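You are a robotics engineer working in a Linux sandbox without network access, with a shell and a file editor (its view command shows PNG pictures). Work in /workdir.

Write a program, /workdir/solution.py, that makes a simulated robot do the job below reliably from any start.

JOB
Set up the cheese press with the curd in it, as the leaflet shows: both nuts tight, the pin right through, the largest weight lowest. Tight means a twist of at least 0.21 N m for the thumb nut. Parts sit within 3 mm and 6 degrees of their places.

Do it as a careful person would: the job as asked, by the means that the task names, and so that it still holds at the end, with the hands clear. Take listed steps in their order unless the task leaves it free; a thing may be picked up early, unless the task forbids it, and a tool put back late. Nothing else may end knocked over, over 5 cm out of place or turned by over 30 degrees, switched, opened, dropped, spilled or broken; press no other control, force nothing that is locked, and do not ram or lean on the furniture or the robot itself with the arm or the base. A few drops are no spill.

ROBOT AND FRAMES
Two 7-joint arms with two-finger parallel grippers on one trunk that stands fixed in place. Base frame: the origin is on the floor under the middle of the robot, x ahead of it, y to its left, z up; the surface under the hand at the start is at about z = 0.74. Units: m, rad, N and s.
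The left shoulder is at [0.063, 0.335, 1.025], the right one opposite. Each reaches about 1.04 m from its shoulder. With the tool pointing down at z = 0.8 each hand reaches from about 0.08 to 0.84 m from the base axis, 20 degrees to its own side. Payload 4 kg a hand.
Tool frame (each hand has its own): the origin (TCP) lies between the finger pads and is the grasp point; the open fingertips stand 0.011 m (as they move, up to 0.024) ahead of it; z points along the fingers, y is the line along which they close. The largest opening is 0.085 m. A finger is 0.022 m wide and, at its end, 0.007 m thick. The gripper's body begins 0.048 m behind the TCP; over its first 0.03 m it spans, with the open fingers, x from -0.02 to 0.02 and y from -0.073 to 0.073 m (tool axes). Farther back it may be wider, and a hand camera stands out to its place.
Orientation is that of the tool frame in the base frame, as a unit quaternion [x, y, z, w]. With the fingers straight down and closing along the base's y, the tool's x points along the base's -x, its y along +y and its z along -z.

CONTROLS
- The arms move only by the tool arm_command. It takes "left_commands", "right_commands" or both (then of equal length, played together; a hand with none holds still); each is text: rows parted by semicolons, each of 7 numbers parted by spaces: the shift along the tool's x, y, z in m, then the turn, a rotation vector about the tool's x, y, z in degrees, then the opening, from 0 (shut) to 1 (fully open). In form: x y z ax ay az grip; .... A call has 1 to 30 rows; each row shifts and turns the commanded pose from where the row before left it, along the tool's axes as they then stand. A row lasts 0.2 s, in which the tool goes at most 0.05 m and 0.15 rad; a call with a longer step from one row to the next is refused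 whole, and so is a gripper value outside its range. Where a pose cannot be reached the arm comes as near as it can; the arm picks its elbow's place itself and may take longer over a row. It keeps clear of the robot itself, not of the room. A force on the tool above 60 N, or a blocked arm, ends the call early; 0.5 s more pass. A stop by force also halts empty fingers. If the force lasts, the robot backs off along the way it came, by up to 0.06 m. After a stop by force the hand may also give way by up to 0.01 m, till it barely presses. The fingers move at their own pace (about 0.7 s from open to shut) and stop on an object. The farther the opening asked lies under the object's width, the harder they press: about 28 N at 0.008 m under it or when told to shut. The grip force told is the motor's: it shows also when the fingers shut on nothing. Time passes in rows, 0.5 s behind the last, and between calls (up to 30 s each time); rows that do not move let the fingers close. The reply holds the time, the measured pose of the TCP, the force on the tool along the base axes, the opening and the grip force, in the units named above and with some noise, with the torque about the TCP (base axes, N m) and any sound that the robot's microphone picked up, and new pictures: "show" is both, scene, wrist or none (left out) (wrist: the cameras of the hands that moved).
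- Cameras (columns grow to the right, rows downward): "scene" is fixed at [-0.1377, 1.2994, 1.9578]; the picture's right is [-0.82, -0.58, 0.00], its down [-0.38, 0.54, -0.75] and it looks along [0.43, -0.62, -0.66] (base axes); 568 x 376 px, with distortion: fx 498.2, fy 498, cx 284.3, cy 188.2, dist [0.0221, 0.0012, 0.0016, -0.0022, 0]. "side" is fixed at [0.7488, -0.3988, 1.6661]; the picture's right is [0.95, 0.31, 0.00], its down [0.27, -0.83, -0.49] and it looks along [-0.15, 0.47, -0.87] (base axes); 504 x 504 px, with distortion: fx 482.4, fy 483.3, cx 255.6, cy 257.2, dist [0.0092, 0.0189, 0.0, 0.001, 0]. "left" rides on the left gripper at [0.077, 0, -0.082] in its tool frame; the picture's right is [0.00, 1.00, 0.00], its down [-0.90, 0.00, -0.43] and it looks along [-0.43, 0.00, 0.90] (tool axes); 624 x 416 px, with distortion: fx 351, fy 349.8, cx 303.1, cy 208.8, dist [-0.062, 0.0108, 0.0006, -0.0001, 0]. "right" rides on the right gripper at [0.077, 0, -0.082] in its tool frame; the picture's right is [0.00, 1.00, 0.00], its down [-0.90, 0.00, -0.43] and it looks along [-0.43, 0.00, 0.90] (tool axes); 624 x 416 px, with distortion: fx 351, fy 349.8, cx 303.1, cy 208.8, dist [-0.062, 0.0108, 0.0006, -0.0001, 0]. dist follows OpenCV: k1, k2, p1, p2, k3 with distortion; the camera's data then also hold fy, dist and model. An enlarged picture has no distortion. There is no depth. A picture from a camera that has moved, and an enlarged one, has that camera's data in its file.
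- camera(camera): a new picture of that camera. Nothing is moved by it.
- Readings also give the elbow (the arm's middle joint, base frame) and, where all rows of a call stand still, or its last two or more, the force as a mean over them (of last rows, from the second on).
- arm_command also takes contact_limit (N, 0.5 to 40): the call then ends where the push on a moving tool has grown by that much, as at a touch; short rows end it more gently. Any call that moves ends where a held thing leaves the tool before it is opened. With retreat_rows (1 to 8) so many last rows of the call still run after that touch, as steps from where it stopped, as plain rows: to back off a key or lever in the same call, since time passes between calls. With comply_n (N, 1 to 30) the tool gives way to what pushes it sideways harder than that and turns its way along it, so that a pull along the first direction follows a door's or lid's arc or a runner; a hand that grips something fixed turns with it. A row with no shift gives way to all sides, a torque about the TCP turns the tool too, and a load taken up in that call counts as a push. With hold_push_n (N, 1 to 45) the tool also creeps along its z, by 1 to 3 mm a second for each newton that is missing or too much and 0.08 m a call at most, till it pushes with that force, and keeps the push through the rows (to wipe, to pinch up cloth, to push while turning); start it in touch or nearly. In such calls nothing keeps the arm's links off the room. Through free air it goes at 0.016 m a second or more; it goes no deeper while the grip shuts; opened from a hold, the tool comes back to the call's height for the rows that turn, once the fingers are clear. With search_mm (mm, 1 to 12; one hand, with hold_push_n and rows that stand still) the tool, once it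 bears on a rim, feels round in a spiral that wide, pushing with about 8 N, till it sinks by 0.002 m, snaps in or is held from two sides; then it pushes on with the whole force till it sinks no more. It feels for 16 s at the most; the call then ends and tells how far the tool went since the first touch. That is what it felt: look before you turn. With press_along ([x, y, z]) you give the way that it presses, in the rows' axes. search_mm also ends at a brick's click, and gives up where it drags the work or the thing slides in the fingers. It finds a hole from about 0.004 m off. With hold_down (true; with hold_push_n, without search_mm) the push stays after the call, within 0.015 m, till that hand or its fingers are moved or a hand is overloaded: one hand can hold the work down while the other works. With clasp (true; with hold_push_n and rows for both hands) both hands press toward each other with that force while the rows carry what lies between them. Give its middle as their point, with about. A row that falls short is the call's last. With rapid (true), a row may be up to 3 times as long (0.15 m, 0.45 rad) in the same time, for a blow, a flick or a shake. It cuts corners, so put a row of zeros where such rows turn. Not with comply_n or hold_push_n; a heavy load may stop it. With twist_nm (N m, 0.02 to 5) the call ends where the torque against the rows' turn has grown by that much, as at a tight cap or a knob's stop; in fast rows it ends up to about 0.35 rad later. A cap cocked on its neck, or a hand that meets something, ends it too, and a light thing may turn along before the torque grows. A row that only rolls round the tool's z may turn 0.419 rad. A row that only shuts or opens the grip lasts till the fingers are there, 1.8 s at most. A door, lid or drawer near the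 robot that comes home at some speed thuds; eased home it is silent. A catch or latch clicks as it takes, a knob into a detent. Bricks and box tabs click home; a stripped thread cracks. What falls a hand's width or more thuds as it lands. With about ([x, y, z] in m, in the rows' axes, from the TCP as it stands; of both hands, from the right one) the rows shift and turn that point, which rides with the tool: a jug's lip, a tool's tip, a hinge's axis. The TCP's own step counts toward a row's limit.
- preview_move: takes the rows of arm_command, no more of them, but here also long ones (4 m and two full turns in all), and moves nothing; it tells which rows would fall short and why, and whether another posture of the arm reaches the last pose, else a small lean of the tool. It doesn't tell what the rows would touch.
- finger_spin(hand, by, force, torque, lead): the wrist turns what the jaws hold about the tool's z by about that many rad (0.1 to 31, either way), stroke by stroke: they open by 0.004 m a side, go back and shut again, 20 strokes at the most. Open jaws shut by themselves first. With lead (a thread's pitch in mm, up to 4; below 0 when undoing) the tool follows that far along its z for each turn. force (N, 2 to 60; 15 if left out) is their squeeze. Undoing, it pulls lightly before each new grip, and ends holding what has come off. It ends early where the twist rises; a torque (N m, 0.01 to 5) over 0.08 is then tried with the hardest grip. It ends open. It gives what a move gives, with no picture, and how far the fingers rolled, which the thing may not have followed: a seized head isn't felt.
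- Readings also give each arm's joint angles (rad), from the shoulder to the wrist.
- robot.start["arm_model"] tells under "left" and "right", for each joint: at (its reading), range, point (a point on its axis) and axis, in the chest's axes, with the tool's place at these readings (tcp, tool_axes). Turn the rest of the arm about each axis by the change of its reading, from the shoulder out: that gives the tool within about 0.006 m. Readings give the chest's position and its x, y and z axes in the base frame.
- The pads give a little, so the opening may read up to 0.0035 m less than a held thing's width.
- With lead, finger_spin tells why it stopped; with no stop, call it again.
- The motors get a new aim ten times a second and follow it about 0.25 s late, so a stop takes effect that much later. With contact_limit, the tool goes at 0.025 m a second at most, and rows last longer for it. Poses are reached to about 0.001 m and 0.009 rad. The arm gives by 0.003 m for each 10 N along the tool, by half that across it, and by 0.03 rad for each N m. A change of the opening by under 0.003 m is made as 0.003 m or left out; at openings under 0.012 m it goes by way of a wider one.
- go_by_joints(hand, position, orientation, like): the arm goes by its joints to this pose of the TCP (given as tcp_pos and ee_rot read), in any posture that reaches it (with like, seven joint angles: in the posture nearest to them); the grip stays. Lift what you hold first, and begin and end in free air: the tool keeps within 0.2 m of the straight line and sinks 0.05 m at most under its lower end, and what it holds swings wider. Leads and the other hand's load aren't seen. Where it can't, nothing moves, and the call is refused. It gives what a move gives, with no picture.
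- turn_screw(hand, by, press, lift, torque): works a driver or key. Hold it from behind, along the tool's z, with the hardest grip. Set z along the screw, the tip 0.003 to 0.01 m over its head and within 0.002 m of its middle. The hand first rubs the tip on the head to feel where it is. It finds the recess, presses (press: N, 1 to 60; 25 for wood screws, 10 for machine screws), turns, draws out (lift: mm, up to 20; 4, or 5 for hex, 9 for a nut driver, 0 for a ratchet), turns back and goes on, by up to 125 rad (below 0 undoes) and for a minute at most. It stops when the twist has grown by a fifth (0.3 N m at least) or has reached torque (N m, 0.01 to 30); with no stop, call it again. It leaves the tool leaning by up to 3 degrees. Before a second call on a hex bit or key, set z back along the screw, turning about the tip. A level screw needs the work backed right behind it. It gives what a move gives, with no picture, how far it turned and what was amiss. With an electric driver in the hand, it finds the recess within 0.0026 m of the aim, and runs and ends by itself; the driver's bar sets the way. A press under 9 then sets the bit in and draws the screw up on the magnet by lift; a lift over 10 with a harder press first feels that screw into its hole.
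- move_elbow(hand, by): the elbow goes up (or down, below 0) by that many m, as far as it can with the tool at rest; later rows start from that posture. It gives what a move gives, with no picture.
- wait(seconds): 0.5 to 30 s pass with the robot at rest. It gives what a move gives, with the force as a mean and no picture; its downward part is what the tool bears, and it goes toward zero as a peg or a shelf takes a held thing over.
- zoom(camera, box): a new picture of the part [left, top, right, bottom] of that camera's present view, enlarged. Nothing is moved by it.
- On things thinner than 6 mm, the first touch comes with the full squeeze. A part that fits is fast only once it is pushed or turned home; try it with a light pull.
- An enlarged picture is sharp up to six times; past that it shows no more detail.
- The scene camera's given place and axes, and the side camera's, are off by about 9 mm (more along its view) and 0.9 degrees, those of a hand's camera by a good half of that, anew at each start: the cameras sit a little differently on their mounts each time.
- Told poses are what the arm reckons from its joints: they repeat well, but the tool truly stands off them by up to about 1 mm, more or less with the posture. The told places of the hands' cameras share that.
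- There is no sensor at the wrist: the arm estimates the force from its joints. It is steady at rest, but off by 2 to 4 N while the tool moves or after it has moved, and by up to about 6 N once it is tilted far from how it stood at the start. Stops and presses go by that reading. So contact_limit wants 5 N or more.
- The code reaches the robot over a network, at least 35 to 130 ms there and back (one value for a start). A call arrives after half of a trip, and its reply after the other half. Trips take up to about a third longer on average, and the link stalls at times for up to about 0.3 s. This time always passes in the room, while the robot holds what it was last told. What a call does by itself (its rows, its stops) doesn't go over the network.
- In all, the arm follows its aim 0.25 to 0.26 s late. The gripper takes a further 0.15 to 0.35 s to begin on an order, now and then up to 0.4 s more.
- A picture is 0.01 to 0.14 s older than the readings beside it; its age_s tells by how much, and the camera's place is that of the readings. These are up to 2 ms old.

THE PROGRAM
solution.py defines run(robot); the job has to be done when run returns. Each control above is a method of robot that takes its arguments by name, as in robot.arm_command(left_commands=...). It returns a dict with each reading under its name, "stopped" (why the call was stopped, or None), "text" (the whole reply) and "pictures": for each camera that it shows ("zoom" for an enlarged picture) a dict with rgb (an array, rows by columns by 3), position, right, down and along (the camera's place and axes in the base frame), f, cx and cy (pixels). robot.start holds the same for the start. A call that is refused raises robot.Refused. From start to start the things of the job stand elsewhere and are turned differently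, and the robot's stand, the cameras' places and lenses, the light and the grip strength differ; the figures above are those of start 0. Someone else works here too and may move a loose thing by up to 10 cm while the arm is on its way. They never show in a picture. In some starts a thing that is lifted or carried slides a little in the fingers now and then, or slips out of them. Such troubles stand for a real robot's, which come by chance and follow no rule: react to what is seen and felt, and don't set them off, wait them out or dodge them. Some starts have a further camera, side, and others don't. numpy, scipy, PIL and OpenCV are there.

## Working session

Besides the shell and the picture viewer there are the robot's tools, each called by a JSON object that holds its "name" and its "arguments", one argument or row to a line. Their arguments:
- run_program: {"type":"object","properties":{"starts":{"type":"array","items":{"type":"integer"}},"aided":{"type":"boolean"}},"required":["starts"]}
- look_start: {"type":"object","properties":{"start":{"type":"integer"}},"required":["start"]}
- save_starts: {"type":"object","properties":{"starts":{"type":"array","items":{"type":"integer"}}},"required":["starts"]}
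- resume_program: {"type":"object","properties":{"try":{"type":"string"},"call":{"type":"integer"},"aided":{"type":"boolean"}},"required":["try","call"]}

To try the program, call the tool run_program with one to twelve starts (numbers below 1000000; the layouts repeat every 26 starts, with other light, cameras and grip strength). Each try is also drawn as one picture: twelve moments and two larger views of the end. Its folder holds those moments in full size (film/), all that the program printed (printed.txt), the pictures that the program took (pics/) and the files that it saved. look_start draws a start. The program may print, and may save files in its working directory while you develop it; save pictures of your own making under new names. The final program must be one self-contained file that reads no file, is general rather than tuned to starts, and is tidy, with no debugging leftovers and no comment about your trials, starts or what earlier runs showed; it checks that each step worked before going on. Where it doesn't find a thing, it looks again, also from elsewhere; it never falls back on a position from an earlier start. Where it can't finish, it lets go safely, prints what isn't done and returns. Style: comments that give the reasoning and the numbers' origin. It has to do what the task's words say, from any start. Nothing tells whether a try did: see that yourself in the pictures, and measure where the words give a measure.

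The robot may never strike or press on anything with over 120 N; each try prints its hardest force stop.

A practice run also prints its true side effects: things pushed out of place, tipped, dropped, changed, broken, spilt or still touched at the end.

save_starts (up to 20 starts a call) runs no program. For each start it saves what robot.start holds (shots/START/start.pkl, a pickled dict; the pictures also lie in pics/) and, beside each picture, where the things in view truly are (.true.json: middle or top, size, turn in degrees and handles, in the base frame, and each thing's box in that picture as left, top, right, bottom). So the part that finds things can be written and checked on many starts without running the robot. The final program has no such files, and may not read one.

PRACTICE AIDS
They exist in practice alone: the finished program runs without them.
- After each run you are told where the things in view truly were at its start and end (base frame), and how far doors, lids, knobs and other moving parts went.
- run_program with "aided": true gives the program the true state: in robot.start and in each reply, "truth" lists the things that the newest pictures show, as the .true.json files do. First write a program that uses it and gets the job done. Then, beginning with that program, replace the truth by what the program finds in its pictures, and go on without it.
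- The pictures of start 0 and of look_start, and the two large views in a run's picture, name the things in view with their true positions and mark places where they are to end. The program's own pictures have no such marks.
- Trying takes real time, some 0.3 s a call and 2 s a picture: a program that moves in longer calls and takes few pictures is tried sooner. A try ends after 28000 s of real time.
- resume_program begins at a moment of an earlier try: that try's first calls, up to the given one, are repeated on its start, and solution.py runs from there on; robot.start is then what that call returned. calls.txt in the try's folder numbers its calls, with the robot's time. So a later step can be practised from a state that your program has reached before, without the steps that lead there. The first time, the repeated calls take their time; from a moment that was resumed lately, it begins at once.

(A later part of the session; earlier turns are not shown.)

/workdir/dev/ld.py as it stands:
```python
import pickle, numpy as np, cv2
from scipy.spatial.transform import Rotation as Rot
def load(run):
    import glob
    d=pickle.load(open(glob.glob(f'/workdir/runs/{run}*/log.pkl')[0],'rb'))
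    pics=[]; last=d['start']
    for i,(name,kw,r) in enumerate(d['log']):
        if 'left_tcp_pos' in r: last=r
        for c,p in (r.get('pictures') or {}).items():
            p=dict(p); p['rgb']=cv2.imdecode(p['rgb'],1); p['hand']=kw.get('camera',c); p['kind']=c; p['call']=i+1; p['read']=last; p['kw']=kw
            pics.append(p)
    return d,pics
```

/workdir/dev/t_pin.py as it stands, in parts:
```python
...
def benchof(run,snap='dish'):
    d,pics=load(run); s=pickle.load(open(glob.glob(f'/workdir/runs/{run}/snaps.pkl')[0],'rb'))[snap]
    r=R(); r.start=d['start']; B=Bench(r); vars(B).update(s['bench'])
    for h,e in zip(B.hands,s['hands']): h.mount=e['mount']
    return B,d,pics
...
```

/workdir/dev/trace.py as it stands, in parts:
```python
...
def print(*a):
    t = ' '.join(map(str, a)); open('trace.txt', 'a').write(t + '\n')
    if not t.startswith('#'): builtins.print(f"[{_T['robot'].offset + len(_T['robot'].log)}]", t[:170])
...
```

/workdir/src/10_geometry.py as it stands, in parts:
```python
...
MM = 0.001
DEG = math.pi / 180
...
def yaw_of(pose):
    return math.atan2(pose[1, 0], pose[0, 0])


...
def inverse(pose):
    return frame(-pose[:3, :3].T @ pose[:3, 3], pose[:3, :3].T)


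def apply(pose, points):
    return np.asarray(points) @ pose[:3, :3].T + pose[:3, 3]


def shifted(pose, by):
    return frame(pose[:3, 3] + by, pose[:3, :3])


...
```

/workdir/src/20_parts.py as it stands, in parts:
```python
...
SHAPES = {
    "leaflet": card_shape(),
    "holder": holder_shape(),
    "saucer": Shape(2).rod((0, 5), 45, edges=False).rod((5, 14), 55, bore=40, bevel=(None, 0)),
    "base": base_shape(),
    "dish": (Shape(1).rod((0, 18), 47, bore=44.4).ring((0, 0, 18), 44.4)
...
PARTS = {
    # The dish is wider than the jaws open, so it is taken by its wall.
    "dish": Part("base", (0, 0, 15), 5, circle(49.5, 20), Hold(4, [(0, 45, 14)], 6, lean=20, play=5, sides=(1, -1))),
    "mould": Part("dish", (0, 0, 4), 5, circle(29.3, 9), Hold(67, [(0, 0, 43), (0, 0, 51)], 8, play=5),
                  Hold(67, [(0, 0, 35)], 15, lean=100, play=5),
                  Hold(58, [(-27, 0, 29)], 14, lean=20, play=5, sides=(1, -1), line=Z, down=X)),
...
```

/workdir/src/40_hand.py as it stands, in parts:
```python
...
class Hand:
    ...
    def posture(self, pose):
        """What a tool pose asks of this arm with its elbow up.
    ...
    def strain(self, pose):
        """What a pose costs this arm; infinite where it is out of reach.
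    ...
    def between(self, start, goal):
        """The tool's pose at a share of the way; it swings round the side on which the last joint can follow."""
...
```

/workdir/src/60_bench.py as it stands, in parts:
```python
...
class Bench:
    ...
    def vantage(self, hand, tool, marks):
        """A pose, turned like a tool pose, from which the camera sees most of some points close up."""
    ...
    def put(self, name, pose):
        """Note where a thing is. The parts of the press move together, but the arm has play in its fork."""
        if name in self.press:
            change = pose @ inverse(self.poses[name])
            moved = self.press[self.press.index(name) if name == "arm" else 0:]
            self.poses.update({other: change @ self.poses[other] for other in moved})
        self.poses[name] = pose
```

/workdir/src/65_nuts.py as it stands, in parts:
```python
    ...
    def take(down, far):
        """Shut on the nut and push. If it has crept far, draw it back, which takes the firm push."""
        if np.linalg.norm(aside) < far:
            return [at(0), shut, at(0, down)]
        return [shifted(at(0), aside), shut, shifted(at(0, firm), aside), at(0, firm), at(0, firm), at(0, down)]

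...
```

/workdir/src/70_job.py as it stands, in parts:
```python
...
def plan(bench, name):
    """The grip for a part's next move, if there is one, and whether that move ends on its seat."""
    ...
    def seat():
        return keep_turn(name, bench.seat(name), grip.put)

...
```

```bash
cd /workdir; cat dev/pp.py; ls runs/052_start128 runs/052_start128/pics | head -30; head -5 runs/052_start128/calls.txt | cut -c1-300; sed -n 120,175p runs/052_start128/calls.txt | cut -c1-200
```

```text
import sys,glob,cv2,numpy as np
run=glob.glob(f'/workdir/runs/{sys.argv[1]}*')[0]; a,b=int(sys.argv[2]),int(sys.argv[3])
fs=[f for f in sorted(glob.glob(run+'/pics/*.png')) if a<=int(f.split('/')[-1][:3])<=b]
ims=[]
for f in fs:
    im=cv2.resize(cv2.imread(f),(250,167),interpolation=cv2.INTER_AREA); cv2.putText(im,f.split('/')[-1][:3],(3,14),0,.5,(0,0,255),2); ims.append(im)
while len(ims)%6: ims.append(ims[0]*0)
cv2.imwrite('/workdir/dev/v.png',np.vstack([np.hstack(ims[i:i+6]) for i in range(0,len(ims),6)])); print(len(fs))
runs/052_start128:
calls.txt
film
film.png
pics
printed.txt
solution.py

runs/052_start128/pics:
000_left.json
000_left.png
000_right.json
000_right.png
000_scene.json
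000_scene.png
000_side.json
000_side.png
001_zoom.json
001_zoom.png
002_zoom.json
002_zoom.png
006_zoom.json
006_zoom.png
007_zoom.json
007_zoom.png
012_left.json
012_left.png
014_left.json
014_left.png
017_left.json
1 0.1 s zoom
2 0.1 s zoom
3 2.2 s arm_command
4 9.8 s go_by_joints
5 9.8 s zoom
120 215.6 s arm_command
121 217.1 s arm_command
122 217.2 s zoom
123 221.3 s arm_command
124 224.8 s arm_command
125 224.9 s zoom
126 227.2 s arm_command
127 227.2 s zoom
128 229.6 s arm_command
129 230.9 s arm_command
130 232.5 s arm_command
131 235.4 s arm_command
132 236.1 s arm_command
133 238.9 s arm_command
134 239.0 s zoom
135 240.5 s arm_command
136 242.8 s arm_command
137 243.9 s arm_command
138 244.7 s arm_command
139 246.2 s arm_command
140 251.2 s arm_command
141 255.4 s arm_command
142 255.4 s zoom
143 257.4 s arm_command
144 257.4 s zoom
145 259.2 s arm_command
146 259.3 s zoom
147 265.1 s arm_command
148 269.9 s arm_command
149 269.9 s zoom
150 271.7 s arm_command
151 271.7 s zoom
152 273.7 s arm_command
153 273.7 s zoom
154 299.1 s arm_command
155 299.2 s zoom
156 301.0 s arm_command
157 301.0 s zoom
158 302.9 s arm_command
159 302.9 s zoom
160 326.6 s arm_command
161 331.7 s arm_command
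162 331.7 s zoom
163 333.9 s arm_command
164 333.9 s zoom
165 336.2 s arm_command
166 337.6 s arm_command
167 339.1 s arm_command
168 342.2 s arm_command
169 343.0 s arm_command
170 345.6 s arm_command
171 345.7 s zoom
172 347.1 s arm_command
173 349.5 s arm_command
174 350.9 s arm_command
175 351.6 s arm_command
```

View /workdir/runs/052_start128/film.png

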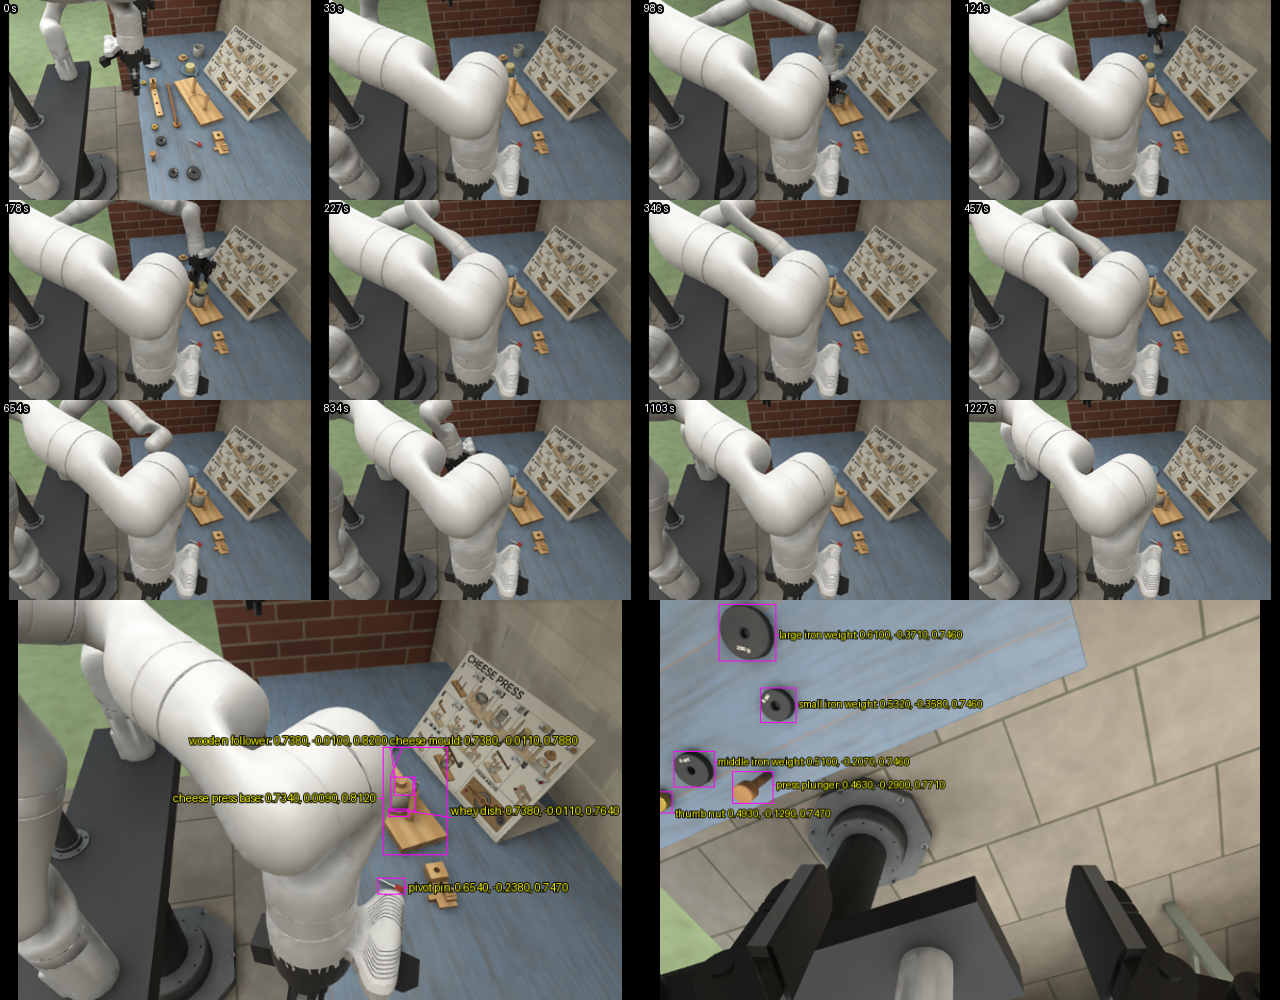

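```bash
cd /workdir && cat runs/052_start128/pics/134_zoom.json | head -40; python dev/pp.py 052_start128 118 190; ls runs | grep start24
```

```text
{"position": [0.7556, -0.0424, 0.9728], "right": [-0.8991, -0.4377, -0.0006], "down": [-0.4372, 0.8978, 0.0524], "along": [-0.0224, 0.0474, -0.9987], "f": 710.8, "cx": 298.3, "cy": 61.3, "age_s": 0.025}19
032_start24
```

View /workdir/dev/v.png

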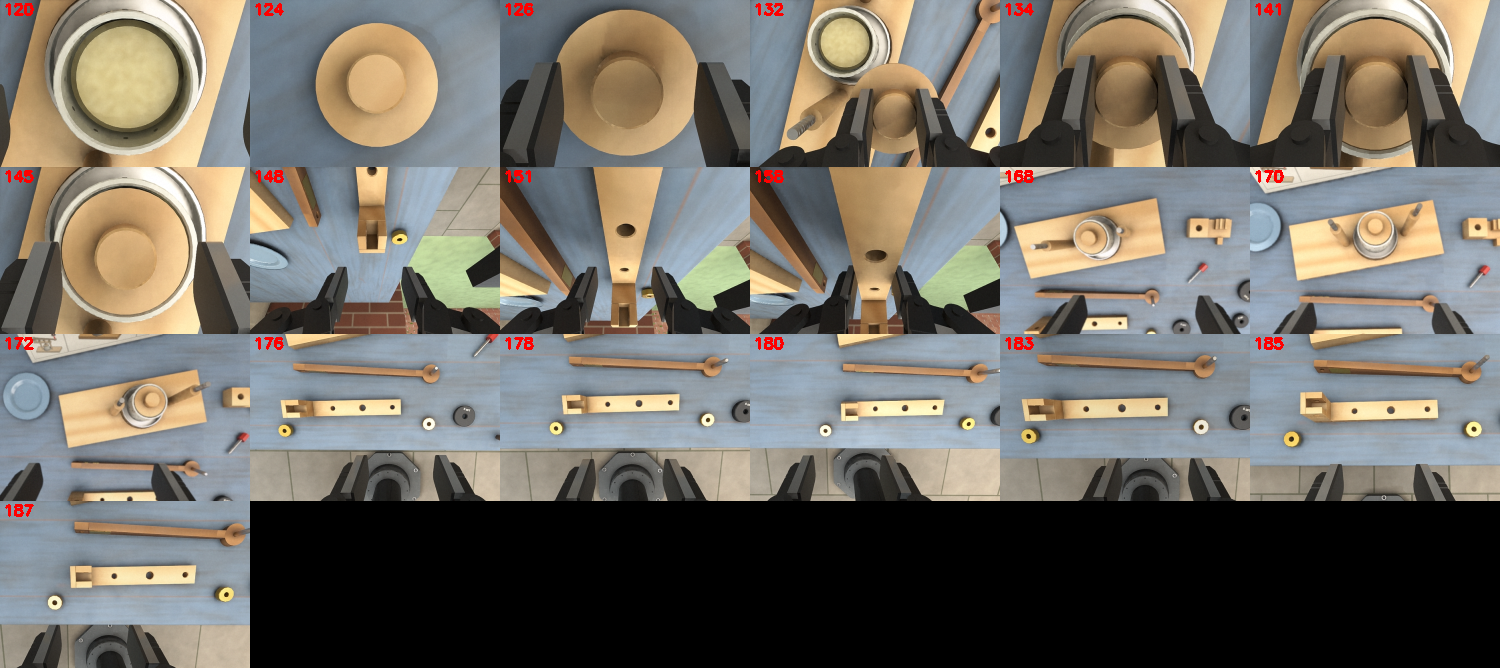

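```bash
cd /workdir && cat dev/t_plan5.py | head -40; cat dev/kin.py | head -60; cat dev/log.py; cat dev/lg.py
```

```text
exec(open('/workdir/dev/t_plan.py').read().split("if __name__")[0])
def trace(*a): pass
for i in map(int,sys.argv[1:]) if len(sys.argv)>1 else range(26):
    r=R(); r.start=pickle.load(open(f'/workdir/shots/{i}/start.pkl','rb')); B=Bench(r); tr=truth(i)
    lf=[t for t in tr if t['name']=='leaflet']
    import tr as TR
    B.poses=W=layout(i) if not lf else None
    o=f'{i:2d}'; t0=time.time()
    b=W['base']; W['leaflet']=frame([b[0,3]+0.19,b[1,3],0.751],spin(-Y*55*DEG))
    B.table=Delaunay(np.vstack([apply(pose, shape.wires)[:, :2] for shape, pose in B.others()]))
    for n,p in PARTS.items():
        for k in range(3):
            try: g,direct=plan(B,n)
            except Trouble: o+=f' {n[:3]} FAIL'; break
            if True: T=g.put@inverse(g.held); o+=f" {n[:3]} {g.hand.side[0].upper()}{math.acos(min(1,-T[2,2]))/DEG*np.sign(T[2,0]+.01):.0f} {g.cost:.1f}"+('' if direct else '>')
            if direct: break
            W[n]=g.put
        W[n]=B.seat(n)
        if 'nut' in n:
            h,tool,low,span=strokes(B,n); o+=f' [{h.side[0]}{math.acos(-tool[2,2])/DEG:.0f}/{span/DEG:.0f}]'
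    print(o,'%.0fs'%(time.time()-t0),flush=True)
import numpy as np, pickle
from scipy.spatial.transform import Rotation as Rot
s=pickle.load(open('/workdir/shots/0/start.pkl','rb'))
for h in ('left','right'):
    m=s['arm_model'][h]; P=np.array(m['point']); A=np.array(m['axis'])
    print(h,np.linalg.norm(P[3]-P[1]),np.linalg.norm(P[5]-P[3]),np.linalg.norm(np.array(m['tcp'])-P[5]))
import sys; sys.path.insert(0,'/workdir/dev')
from tr import truth
for i in range(26):
    b=[t for t in truth(i) if t['name']=='cheese press base'][0]
    c=np.array(b['centre'][:2]); a=np.radians(b['yaw']); e=np.array([np.cos(a),np.sin(a)])
    o=''
    for nm,u in (('fork',-0.15),('p1',-0.09),('mid',-0.03),('p2',0.03),('peg',0.125)):
        p=c+u*e
        o+=f" {nm} L{np.linalg.norm(p-[0.06,0.33]):.3f} R{np.linalg.norm(p-[0.06,-0.33]):.3f}"
    print(i,o)

class Log:
    """Development only: records every call and reply."""
    def __init__(self, robot):
        self._r = robot; self.start = robot.start; self.Refused = robot.Refused; self.log = []; self.offset = 0
    def __getattr__(self, name):
        f = getattr(self._r, name)
        def call(**kw):
            try:
                r = f(**kw)
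            except self._r.Refused as e:
                self.log.append((name, kw, {'refused': str(e)})); raise
            d = dict(r)
            if d.get('pictures'):
                d['pictures'] = {c: {k: (v if k != 'rgb' else cv2.imencode('.jpg', v, [cv2.IMWRITE_JPEG_QUALITY, 97, cv2.IMWRITE_JPEG_SAMPLING_FACTOR, cv2.IMWRITE_JPEG_SAMPLING_FACTOR_444])[1]) for k, v in p.items()} for c, p in d['pictures'].items()}
            self.log.append((name, kw, d))
            return r
        return call
    def save(self):
        import pickle
        pickle.dump({'start': self.start, 'log': self.log}, open('log.pkl', 'wb'))
import sys; sys.path.insert(0,'/workdir/dev')
from ld import *
import glob
run=glob.glob(f'/workdir/runs/{sys.argv[1]}*')[0]
d,p=load(sys.argv[1]); n=len(open(run+'/calls.txt').read().strip().split('\n')); off=n-len(d['log'])
a,b=int(sys.argv[2]),int(sys.argv[3])
for i,(name,kw,r) in enumerate(d['log']):
    c=i+1+off
    if not a<=c<=b: continue
    if 'time' not in r or name in('zoom','camera'): print(c,name,r.get('refused','')); continue
    s='right' if 'right_commands' in kw or kw.get('hand')=='right' else 'left'
    if name=='wait' and len(sys.argv)>4: s=sys.argv[4]
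    rows=kw.get(s+'_commands','').split(';'); o={k:v for k,v in kw.items() if 'commands' not in k}
    q=Rot.from_quat(r[s+'_ee_rot']).as_matrix()
    print(c,name,s[0],len(rows),'g%.1f'%(float(rows[-1].split()[-1])*85) if rows[0] else '',o or '',f"t{r['time']:.1f}",np.round(np.array(r[s+'_tcp_pos'])*1000,1),'yaw %.1f'%np.degrees(np.arctan2(q[1,0],q[0,0])),'F',r[s+'_ft_force'],'T',r[s+'_wrist_torque'],'w%.1f'%(r[s+'_gripper_width']*1000),r[s+'_grasp_force'],r['stopped'] or '',{k:v for k,v in r.items() if k not in('text','pictures','stopped','time') and not k.startswith(('left','right','chest'))} or '')
```

```bash
cd /workdir && cat > dev/t_r24.py <<'P'
exec(open('/workdir/dev/t_pin.py').read().split("if __name__")[0])
B,d,pics=benchof('032_start24'); W=B.poses
for k in list(PARTS)[:4]: W[k]=B.seat(k); B.press.append(k)
print({k:(v[:3,3].round(3),round(yaw_of(v)/DEG)) for k,v in W.items() if k in('base','rail')})
g,direct=plan(B,'rail'); h=g.hand
f=lambda T:(np.array(h.posture(T))/[MM,DEG,DEG,DEG,DEG,DEG]).round()
K,T=g.take@inverse(g.held),g.put@inverse(g.held)
print(h.side,direct,g.cost,'take',K[:3,3],K[:3,2],f(K),'put',T[:3,3],T[:3,2],f(T))
h.pose=shifted(K,.025*Z); h.load=(SHAPES['rail'],g.held); del W['rail']; h.width=.032; h.joints=np.array([0,0,0,0,0,0,h.roll_sign*h.posture(K).roll])
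V=B.vantage(h,T,apply(W['base'],PARTS['rail'].marks))
at,angle=h.between(h.pose,V)
print(angle/DEG)
for s in np.linspace(0,1,21):
    P=at(s); print(round(s,2),P[:3,3],P[:3,2],f(P),h.strain(P))
P
python dev/t_r24.py
```

```text
{'base': (array([ 0.74, -0.01,  0.74]), 101), 'rail': (array([0.53, 0.01, 0.74]), -89)}
left True 12.429579485021845 take [0.53 0.04 0.77] [-0.01  0.5  -0.87] [646. -43.  65.  58.  80.  46.] put [ 0.74 -0.04  0.88] [ 0.09 -0.49 -0.87] [ 699.  -18.   64.   36.   67. -119.]
189.91641815052918
0.0 [0.53 0.04 0.79] [-0.01  0.5  -0.87] [647. -43.  63.  57.  83.  46.] 0.0
0.05 [0.53 0.04 0.8 ] [-0.09  0.49 -0.87] [671. -41.  66.  49.  90.  38.] 0.0
0.1 [0.54 0.04 0.81] [-0.17  0.47 -0.87] [693. -39.  69.  39.  98.  31.] 0.027179632447977532
0.15 [0.55 0.04 0.82] [-0.25  0.44 -0.87] [713. -37.  73.  29. 106.  23.] 1.2930706063827124
0.2 [0.56 0.04 0.83] [-0.31  0.39 -0.87] [729. -35.  78.  14. 116.  16.] inf
0.25 [0.57 0.03 0.84] [-0.37  0.33 -0.87] [743. -33.  84.   0. 126.   9.] inf
0.3 [0.57 0.03 0.85] [-0.42  0.27 -0.87] [754. -30.  83.   0. 127.   2.] inf
0.35 [0.58 0.03 0.86] [-0.46  0.19 -0.87] [762. -28.  82.   0. 127.  -6.] inf
0.4 [0.59 0.03 0.87] [-0.49  0.11 -0.87] [766. -26.  82.   0. 127. -13.] inf
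0.45 [0.6  0.03 0.88] [-0.5   0.03 -0.87] [768. -24.  81.   0. 127. -21.] inf
0.5 [0.61 0.03 0.89] [-0.5  -0.05 -0.87] [767. -22.  80.   0. 125. -28.] inf
0.55 [0.61 0.03 0.89] [-0.48 -0.13 -0.87] [763. -20.  80.   0. 124. -36.] inf
0.6 [0.62 0.03 0.9 ] [-0.45 -0.21 -0.87] [756. -19.  79.   0. 122. -44.] inf
0.65 [0.63 0.02 0.91] [-0.41 -0.28 -0.87] [747. -17.  78.   0. 119. -52.] inf
0.7 [0.64 0.02 0.92] [-0.36 -0.35 -0.87] [736. -16.  77.   0. 116. -60.] inf
0.75 [0.65 0.02 0.93] [-0.3  -0.4  -0.87] [724. -15.  67.  20. 103. -69.] 2.8190848290660417
0.8 [0.65 0.02 0.94] [-0.23 -0.45 -0.87] [710. -14.  62.  30.  94. -77.] 0.986147512079041
0.85 [0.66 0.02 0.95] [-0.15 -0.48 -0.87] [696. -14.  58.  38.  87. -87.] 0.07721292789803899
0.9 [0.67 0.02 0.96] [-0.07 -0.5  -0.87] [681. -14.  54.  45.  80. -96.] 0.0
0.95 [0.68 0.02 0.97] [ 0.01 -0.5  -0.87] [ 668.  -14.   50.   50.   73. -106.] 0.0
1.0 [0.69 0.02 0.98] [ 0.09 -0.49 -0.87] [ 656.  -15.   47.   54.   67. -116.] 0.0
```

```bash
cd /workdir && python dev/pp.py 052_start125 84 200; cp dev/v.png dev/v1.png;  python dev/pp.py 052_start125 200 430; grep -h "shut curd" runs/*/trace.txt | cut -c1-140
```

```text
35
80
#85 shut curd: t 172 off [-0.3 0.0 1.0] [0.1 -0.2 -0.1] F [-2.1 -2.1 4.7] w 49.1 sq 5 
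#87 shut curd: t 172 off [0.4 -0.2 0.3] [0.0 0.0 0.1] F [1.7 1.2 3.1] w 50.8 sq 3 
#75 shut curd: t 152 off [-0.2 0.1 -0.1] [0.3 -0.2 -0.3] F [0.9 0.2 1.7] w 50.0 sq 3 
#72 shut curd: t 148 off [0.5 -0.2 0.2] [-0.3 0.3 -0.1] F [0.7 -1.8 1.1] w 50.4 sq 3 
#77 shut curd: t 151 off [0.3 0.4 1.5] [0.1 -0.0 0.1] F [-3.4 0.9 5.7] w 49.1 sq 4 
#123 shut curd: t 231 off [0.3 -0.1 0.9] [-0.2 -0.1 0.3] F [-0.4 -0.2 4.5] w 49.9 sq 4 
#155 shut curd: t 290 off [0.0 -0.5 -0.2] [-0.0 -0.3 -0.0] F [-2.7 0.4 0.1] w 49.7 sq 1 
#148 shut curd: t 267 off [-0.1 -0.5 1.0] [0.4 -0.1 -0.1] F [0.2 -0.1 1.8] w 50.4 sq 4 
#183 shut curd: t 325 off [-0.1 -0.0 0.8] [-0.4 -0.0 0.1] F [1.1 -0.5 1.3] w 50.0 sq 3 
#171 shut curd: t 346 off [-0.4 0.3 0.5] [0.0 -0.1 0.2] F [-0.3 -1.0 2.9] w 50.4 sq 4 
#124 shut curd: t 238 off [0.1 0.3 0.9] [0.1 -0.4 0.1] F [0.2 0.2 -0.8] w 50.0 sq 3 
#71 shut curd: t 151 off [0.8 -0.3 0.6] [0.0 -0.3 -0.2] F [0.7 0.3 1.8] w 50.0 sq 3 
#135 shut curd: t 245 off [0.4 -0.5 0.8] [0.1 -0.1 -0.3] F [1.5 1.6 1.4] w 50.5 sq 4 
#169 shut curd: t 296 off [0.0 0.4 -0.2] [-0.2 -0.4 -0.0] F [0.9 -0.6 -1.0] w 48.4 sq 5 
#200 shut curd: t 347 off [-0.0 -0.8 0.3] [0.1 -0.1 0.1] F [0.4 1.4 1.1] w 50.0 sq 2 
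#76 shut curd: t 155 off [0.6 -0.0 0.6] [-0.1 -0.1 -0.1] F [0.9 -1.0 2.4] w 50.0 sq 3 
#108 shut curd: t 199 off [-0.2 0.0 0.7] [-0.4 -0.2 -0.5] F [2.2 1.2 3.3] w 50.5 sq 4 
#74 shut curd: t 149 off [-0.3 0.4 0.6] [0.3 -0.1 0.1] F [1.7 0.8 2.5] w 50.4 sq 3 
#71 shut curd: t 146 off [0.4 -0.1 1.0] [0.2 0.1 -0.1] F [2.7 0.2 3.8] w 50.9 sq 3 
#93 shut curd: t 188 off [0.5 -0.0 1.5] [0.3 -0.0 -0.1] F [-0.2 -0.4 1.9] w 48.9 sq 3 
#76 shut curd: t 154 off [0.6 0.2 1.2] [-0.0 -0.1 0.0] F [1.0 0.3 2.0] w 49.9 sq 4 
#77 shut curd: t 152 off [0.3 -0.2 1.8] [-0.1 -0.1 -0.1] F [2.1 0.9 2.8] w 50.0 sq 4 
#101 shut curd: t 194 off [0.2 0.8 1.3] [-0.2 -0.3 0.0] F [0.2 0.0 1.1] w 50.0 sq 4 
```

View /workdir/dev/v1.png

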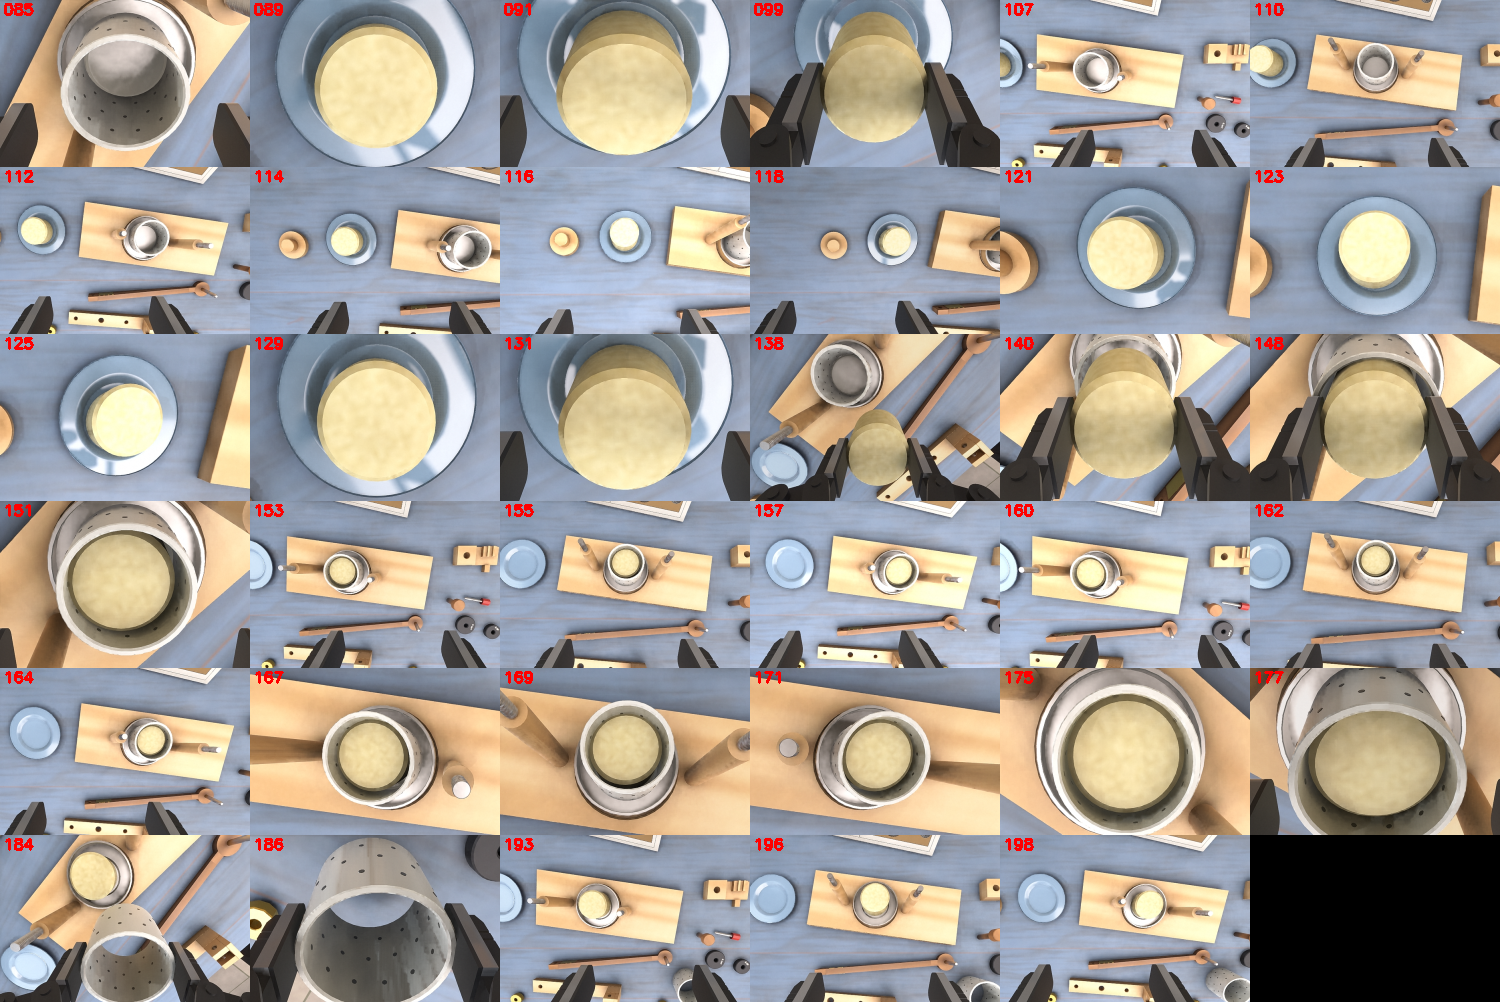

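```bash
cd /workdir && python dev/pp.py 052_start125 260 430; sed -n 88,104p runs/052_start125/calls.txt; grep -n "left the tool" runs/*/printed.txt runs/*/trace.txt | cut -c1-200 | head -20
```

```text
54
88 168.8 s arm_command
89 168.9 s zoom
90 170.9 s arm_command
91 171.0 s zoom
92 173.0 s arm_command
93 173.0 s zoom
94 175.4 s arm_command
95 175.5 s zoom
96 177.4 s arm_command
97 177.5 s zoom
98 179.5 s arm_command
99 179.5 s zoom
100 192.0 s arm_command
101 192.1 s zoom
102 193.8 s arm_command
103 193.8 s zoom
104 195.5 s arm_command
runs/019_start19/printed.txt:5:#79 shut curd: t 156 off [0.3 0.3 0.7] [0.1 -0.2 0.3] F [0.6 -1.7 2.0] w 49.1 sq 17 stopped in row 1 (left hand): the held thing left the tool; the commanded pose is now
runs/033_start10/printed.txt:1:[54] TROUBLE the left hand did not get through: stopped in row 8 (left hand): the held thing left the tool; the commanded pose is now the measured one
runs/033_start25/printed.txt:2:[448] TROUBLE the right hand did not get through: stopped in row 6 (right hand): the held thing left the tool; the commanded pose is now the measured one
runs/033_start4/printed.txt:3:[379] TROUBLE the right hand did not get through: stopped in row 19 (right hand): the held thing left the tool; the commanded pose is now the measured one
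runs/035_start10/printed.txt:1:[357] turning the second nut was stopped: stopped in row 3 (left hand): the held thing left the tool; the commanded pose is now the measured one; looking again
runs/036_start4/printed.txt:4:[150] the left hand did not get through: stopped in row 15 (left hand): the held thing left the tool; the commanded pose is now the measured one; looking again
runs/038_start22/printed.txt:5:[170] the curd did not come up: stopped in row 2 (left hand): the held thing left the tool; the commanded pose is now the measured one; looking again
runs/043_start20/printed.txt:3:[350] turning the first nut was stopped: stopped in row 3 (right hand): the held thing left the tool; the commanded pose is now the measured one; looking again
runs/052_start125/printed.txt:1:the curd did not come free: stopped in row 1 (left hand): the held thing left the tool; the commanded pose is now the measured one; looking again
runs/052_start125/printed.txt:5:the left hand did not get through: stopped in row 8 (left hand): the held thing left the tool; the commanded pose is now the measured one; looking again
runs/052_start125/printed.txt:6:the curd did not come free: stopped in row 2 (left hand): the held thing left the tool; the commanded pose is now the measured one; looking again
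runs/052_start125/printed.txt:8:the curd did not come free: stopped in row 1 (left hand): the held thing left the tool; the commanded pose is now the measured one; looking again
runs/033_start10/trace.txt:40:TROUBLE the left hand did not get through: stopped in row 8 (left hand): the held thing left the tool; the commanded pose is now the measured one
runs/033_start25/trace.txt:205:TROUBLE the right hand did not get through: stopped in row 6 (right hand): the held thing left the tool; the commanded pose is now the measured one
runs/033_start4/trace.txt:180:TROUBLE the right hand did not get through: stopped in row 19 (right hand): the held thing left the tool; the commanded pose is now the measured one
runs/035_start10/trace.txt:137:turning the second nut was stopped: stopped in row 3 (left hand): the held thing left the tool; the commanded pose is now the measured one; looking again
runs/036_start4/trace.txt:88:the left hand did not get through: stopped in row 15 (left hand): the held thing left the tool; the commanded pose is now the measured one; looking again
runs/038_start22/trace.txt:102:the curd did not come up: stopped in row 2 (left hand): the held thing left the tool; the commanded pose is now the measured one; looking again
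runs/043_start20/trace.txt:167:turning the first nut was stopped: stopped in row 3 (right hand): the held thing left the tool; the commanded pose is now the measured one; looking again
```

View /workdir/dev/v.png

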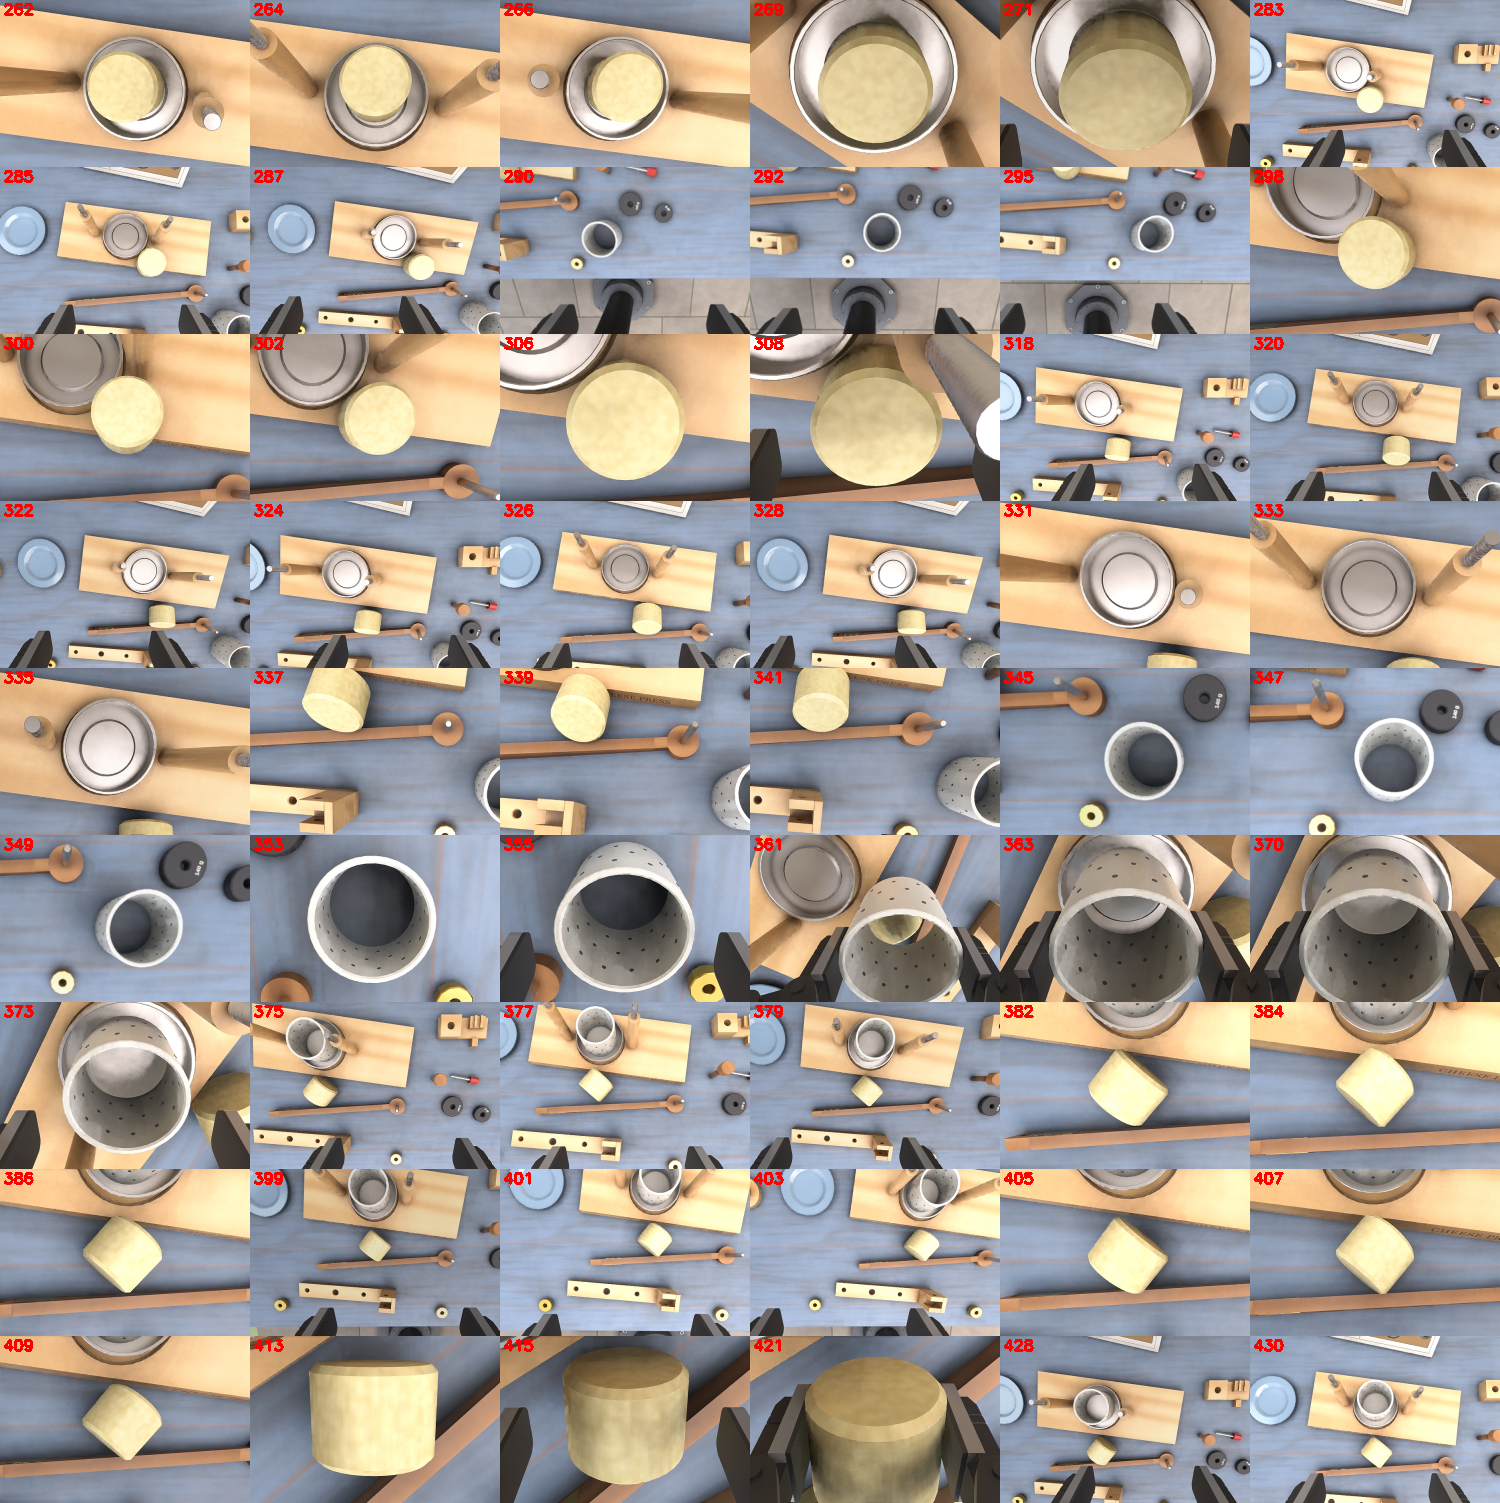

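```bash
cd /workdir && grep -n -B3 -A3 wait runs/052_start125/calls.txt | head -60; python dev/lg.py 038_start22 166 174 | cut -c1-260;  python dev/lg.py 036_start4 145 152 | cut -c1-260; python dev/lg.py 019_start19 77 82 | cut -c1-260
```

```text
76-76 150.8 s arm_command
77-77 151.7 s arm_command
78-78 153.1 s arm_command
79:79 155.1 s wait
80-80 155.7 s arm_command
81-81 157.2 s arm_command
82-82 157.2 s zoom
--
110-110 210.3 s zoom
111-111 212.6 s arm_command
112-112 214.7 s arm_command
113:113 216.7 s wait
114-114 218.3 s arm_command
115-115 221.4 s arm_command
116-116 221.4 s zoom
--
151-151 285.5 s zoom
152-152 288.4 s arm_command
153-153 289.7 s arm_command
154:154 291.8 s wait
155-155 293.4 s arm_command
156-156 297.3 s arm_command
157-157 297.4 s zoom
--
237-237 519.5 s zoom
238-238 522.3 s arm_command
239-239 524.4 s arm_command
240:240 526.5 s wait
241-241 528.1 s arm_command
242-242 530.5 s arm_command
243-243 533.9 s arm_command
--
271-271 595.7 s zoom
272-272 598.0 s arm_command
273-273 599.5 s arm_command
274:274 601.5 s wait
275-275 602.3 s arm_command
276-276 603.6 s arm_command
277-277 604.9 s arm_command
--
372-372 839.4 s zoom
373-373 842.3 s arm_command
374-374 843.5 s arm_command
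375:375 845.5 s wait
376-376 846.1 s arm_command
377-377 847.8 s arm_command
378-378 847.8 s zoom
--
406-406 912.2 s zoom
407-407 914.9 s arm_command
408-408 917.2 s arm_command
409:409 919.2 s wait
410-410 920.9 s arm_command
411-411 924.2 s arm_command
412-412 924.3 s zoom
--
420-420 935.1 s zoom
421-421 938.1 s arm_command
422-422 939.3 s arm_command
423:423 941.3 s wait
166 zoom 
167 arm_command l 8 g72.0 {'contact_limit': 7} t292.1 [753.5 363.3 793.9] yaw -45.1 F [1.3, -0.9, -1.6] T [0.13, 0.21, 0.04] w72.4 0.0  
168 arm_command l 1 g49.0  t294.1 [753.6 363.4 795.2] yaw -45.1 F [1.4, -1.1, 0.9] T [0.24, 0.24, 0.03] w46.8 14.9  
169 wait l 1  {'seconds': 1.5} t296.1 [753.2 363.3 793.8] yaw -45.1 F [0.9, -0.6, -1.0] T [0.1, 0.27, 0.17] w48.4 5.0  
170 arm_command l 5 g49.0  t296.9 [753.3 363.3 800.8] yaw -45.2 F [-0.8, -0.3, -0.7] T [0.05, 0.27, 0.17] w52.0 11.1 stopped in row 2 (left hand): the held thing left the tool; the commanded pose is now the measured one {'stopped in row 2 (left hand)': 'the he
171 arm_command l 4 g49.0  t298.2 [753.2 363.4 818.4] yaw -45.2 F [-0.5, 0.9, -0.6] T [-0.2, -0.18, 0.01] w52.8 0.0 stopped in row 4 (left hand): the held thing left the tool; the commanded pose is now the measured one {'stopped in row 4 (left hand)': 'the hel
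172 arm_command l 1 g72.0  t299.5 [753.2 363.5 818.4] yaw -45.2 F [-0.5, 0.9, -0.6] T [-0.21, -0.19, 0.02] w72.4 0.0  
173 arm_command l 1 g72.0  t300.3 [753.2 363.5 818.4] yaw -45.2 F [-0.6, 0.9, -0.6] T [-0.21, -0.2, 0.01] w72.4 0.0  
174 arm_command l 5 g72.0  t301.8 [753.4 363.  863.7] yaw -45.2 F [-0.9, 1.3, -3.5] T [-0.03, -0.13, -0.16] w72.4 0.2  
145 zoom 
146 arm_command l 8 g72.0 {'contact_limit': 7} t263.8 [686.  408.1 792.9] yaw 74.9 F [0.0, -0.5, 0.3] T [0.0, 0.12, -0.11] w72.1 0.0  
147 arm_command l 1 g49.0  t265.0 [686.1 408.  793.8] yaw 75.0 F [-0.2, -0.2, 1.4] T [-0.06, 0.08, -0.11] w50.4 4.3  
148 wait l 1  {'seconds': 1.5} t267.0 [686.1 408.  793.8] yaw 74.9 F [0.2, -0.1, 1.8] T [-0.06, 0.07, -0.12] w50.4 4.2  
149 arm_command l 5 g49.0  t268.6 [687.1 408.5 818.7] yaw 75.0 F [1.7, -1.0, -3.7] T [0.16, 0.29, -0.1] w50.0 3.2  
150 arm_command l 15 g49.0  t273.6 [493.4 341.  804.5] yaw 104.9 F [0.6, -1.3, 0.2] T [0.41, 0.04, -0.07] w50.0 2.7 stopped in row 15 (left hand): the held thing left the tool; the commanded pose is now the measured one {'stopped in row 15 (left hand)': 'the h
151 arm_command l 15 g49.0  t277.4 [686.1 408.  817.7] yaw 74.9 F [1.0, -0.4, -0.5] T [0.03, 0.23, 0.0] w50.0 2.7  
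152 zoom 
77 arm_command l 2 g72.0  t152.7 [646.4 330.8 793.4] yaw -59.7 F [0.3, -1.6, 0.1] T [0.09, 0.1, 0.09] w72.5 0.0  
78 arm_command l 1 g54.5  t153.8 [646.2 330.7 793.5] yaw -59.7 F [0.1, -1.6, 0.5] T [0.05, 0.16, 0.11] w55.0 1.2  
79 arm_command l 1 g50.0  t155.6 [646.6 330.7 793.5] yaw -59.7 F [0.6, -1.7, 2.0] T [0.09, 0.11, 0.13] w49.1 17.0 stopped in row 1 (left hand): the held thing left the tool; the commanded pose is now the measured one {'stopped in row 1 (left hand)': 'the held 
80 arm_command l 5 g50.0  t157.2 [646.6 330.4 818.4] yaw -59.7 F [0.1, -0.7, -0.8] T [0.01, -0.06, -0.17] w50.3 0.0  
81 arm_command l 10 g50.0  t159.8 [640.2 104.5 912.2] yaw -88.7 F [0.3, -0.2, 0.3] T [-0.1, -0.11, 0.05] w50.3 0.1  
82 zoom 
```

```bash
cd /workdir; cat dev/x_one.py dev/build.sh; cat dev/ld.py
```

```text
def experiment(bench, name):
    if name:
        names = list(PARTS)
        global advance
        real = advance
        def adv(bench, n):
            real(bench, n)
            if name.rstrip('+') in bench.press: raise SystemExit
        advance = adv
        try: assemble(bench)
        except SystemExit: print('SEATED')
        return True
#!/bin/bash
# build.sh [extra files]: concatenates src (and dev-only extras) into solution.py
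cd /workdir
python - "$@" <<'P'
import sys,glob
open('solution.py','w').write('\n\n\n'.join(open(f).read().strip('\n') for f in sorted(glob.glob('src/*.py'))+sys.argv[1:]).replace('\n\n\n# ------','\n\n\n# ------')+'\n')
P
python -m py_compile solution.py && wc -l solution.py
import pickle, numpy as np, cv2
from scipy.spatial.transform import Rotation as Rot
def load(run):
    import glob
    d=pickle.load(open(glob.glob(f'/workdir/runs/{run}*/log.pkl')[0],'rb'))
    pics=[]; last=d['start']
    for i,(name,kw,r) in enumerate(d['log']):
        if 'left_tcp_pos' in r: last=r
        for c,p in (r.get('pictures') or {}).items():
            p=dict(p); p['rgb']=cv2.imdecode(p['rgb'],1); p['hand']=kw.get('camera',c); p['kind']=c; p['call']=i+1; p['read']=last; p['kw']=kw
            pics.append(p)
    return d,pics
```

```bash
cd /workdir && cat > solution.py <<'P'
def run(robot):
    def show(r): return f"{r['left_gripper_width']*1000:.1f}/{r['left_grasp_force']:.1f}" + ('!' if r['stopped'] else '')
    def row(g, dz=0): return f"0 0 {dz} 0 0 0 {g/85:.6f}"
    t = robot.start['time']
    for aim in (49, 49, 51, 52, 50, 53, 51, 52, 50, 48):
        r = robot.arm_command(left_commands=row(aim)); o = [f"aim {aim} dt {r['time']-t:.1f}", show(r)]
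        for k in range(7): o.append(show(robot.wait(seconds=0.5)))
        r = robot.arm_command(left_commands=';'.join([row(aim, -0.006)] * 2 + [row(aim)])); o.append('up ' + show(r))
        for k in range(3): o.append(show(robot.wait(seconds=0.5)))
        z = robot.start['left_tcp_pos'][2]; r = robot.wait(seconds=0.5); dz = r['left_tcp_pos'][2] - z
        r = robot.arm_command(left_commands=';'.join([row(aim, dz / 2)] * 2 + [row(aim)])); o.append('down ' + show(r))
        t = robot.arm_command(left_commands=row(72))['time']
        print(*o)
P
```

```text
(no output)
```

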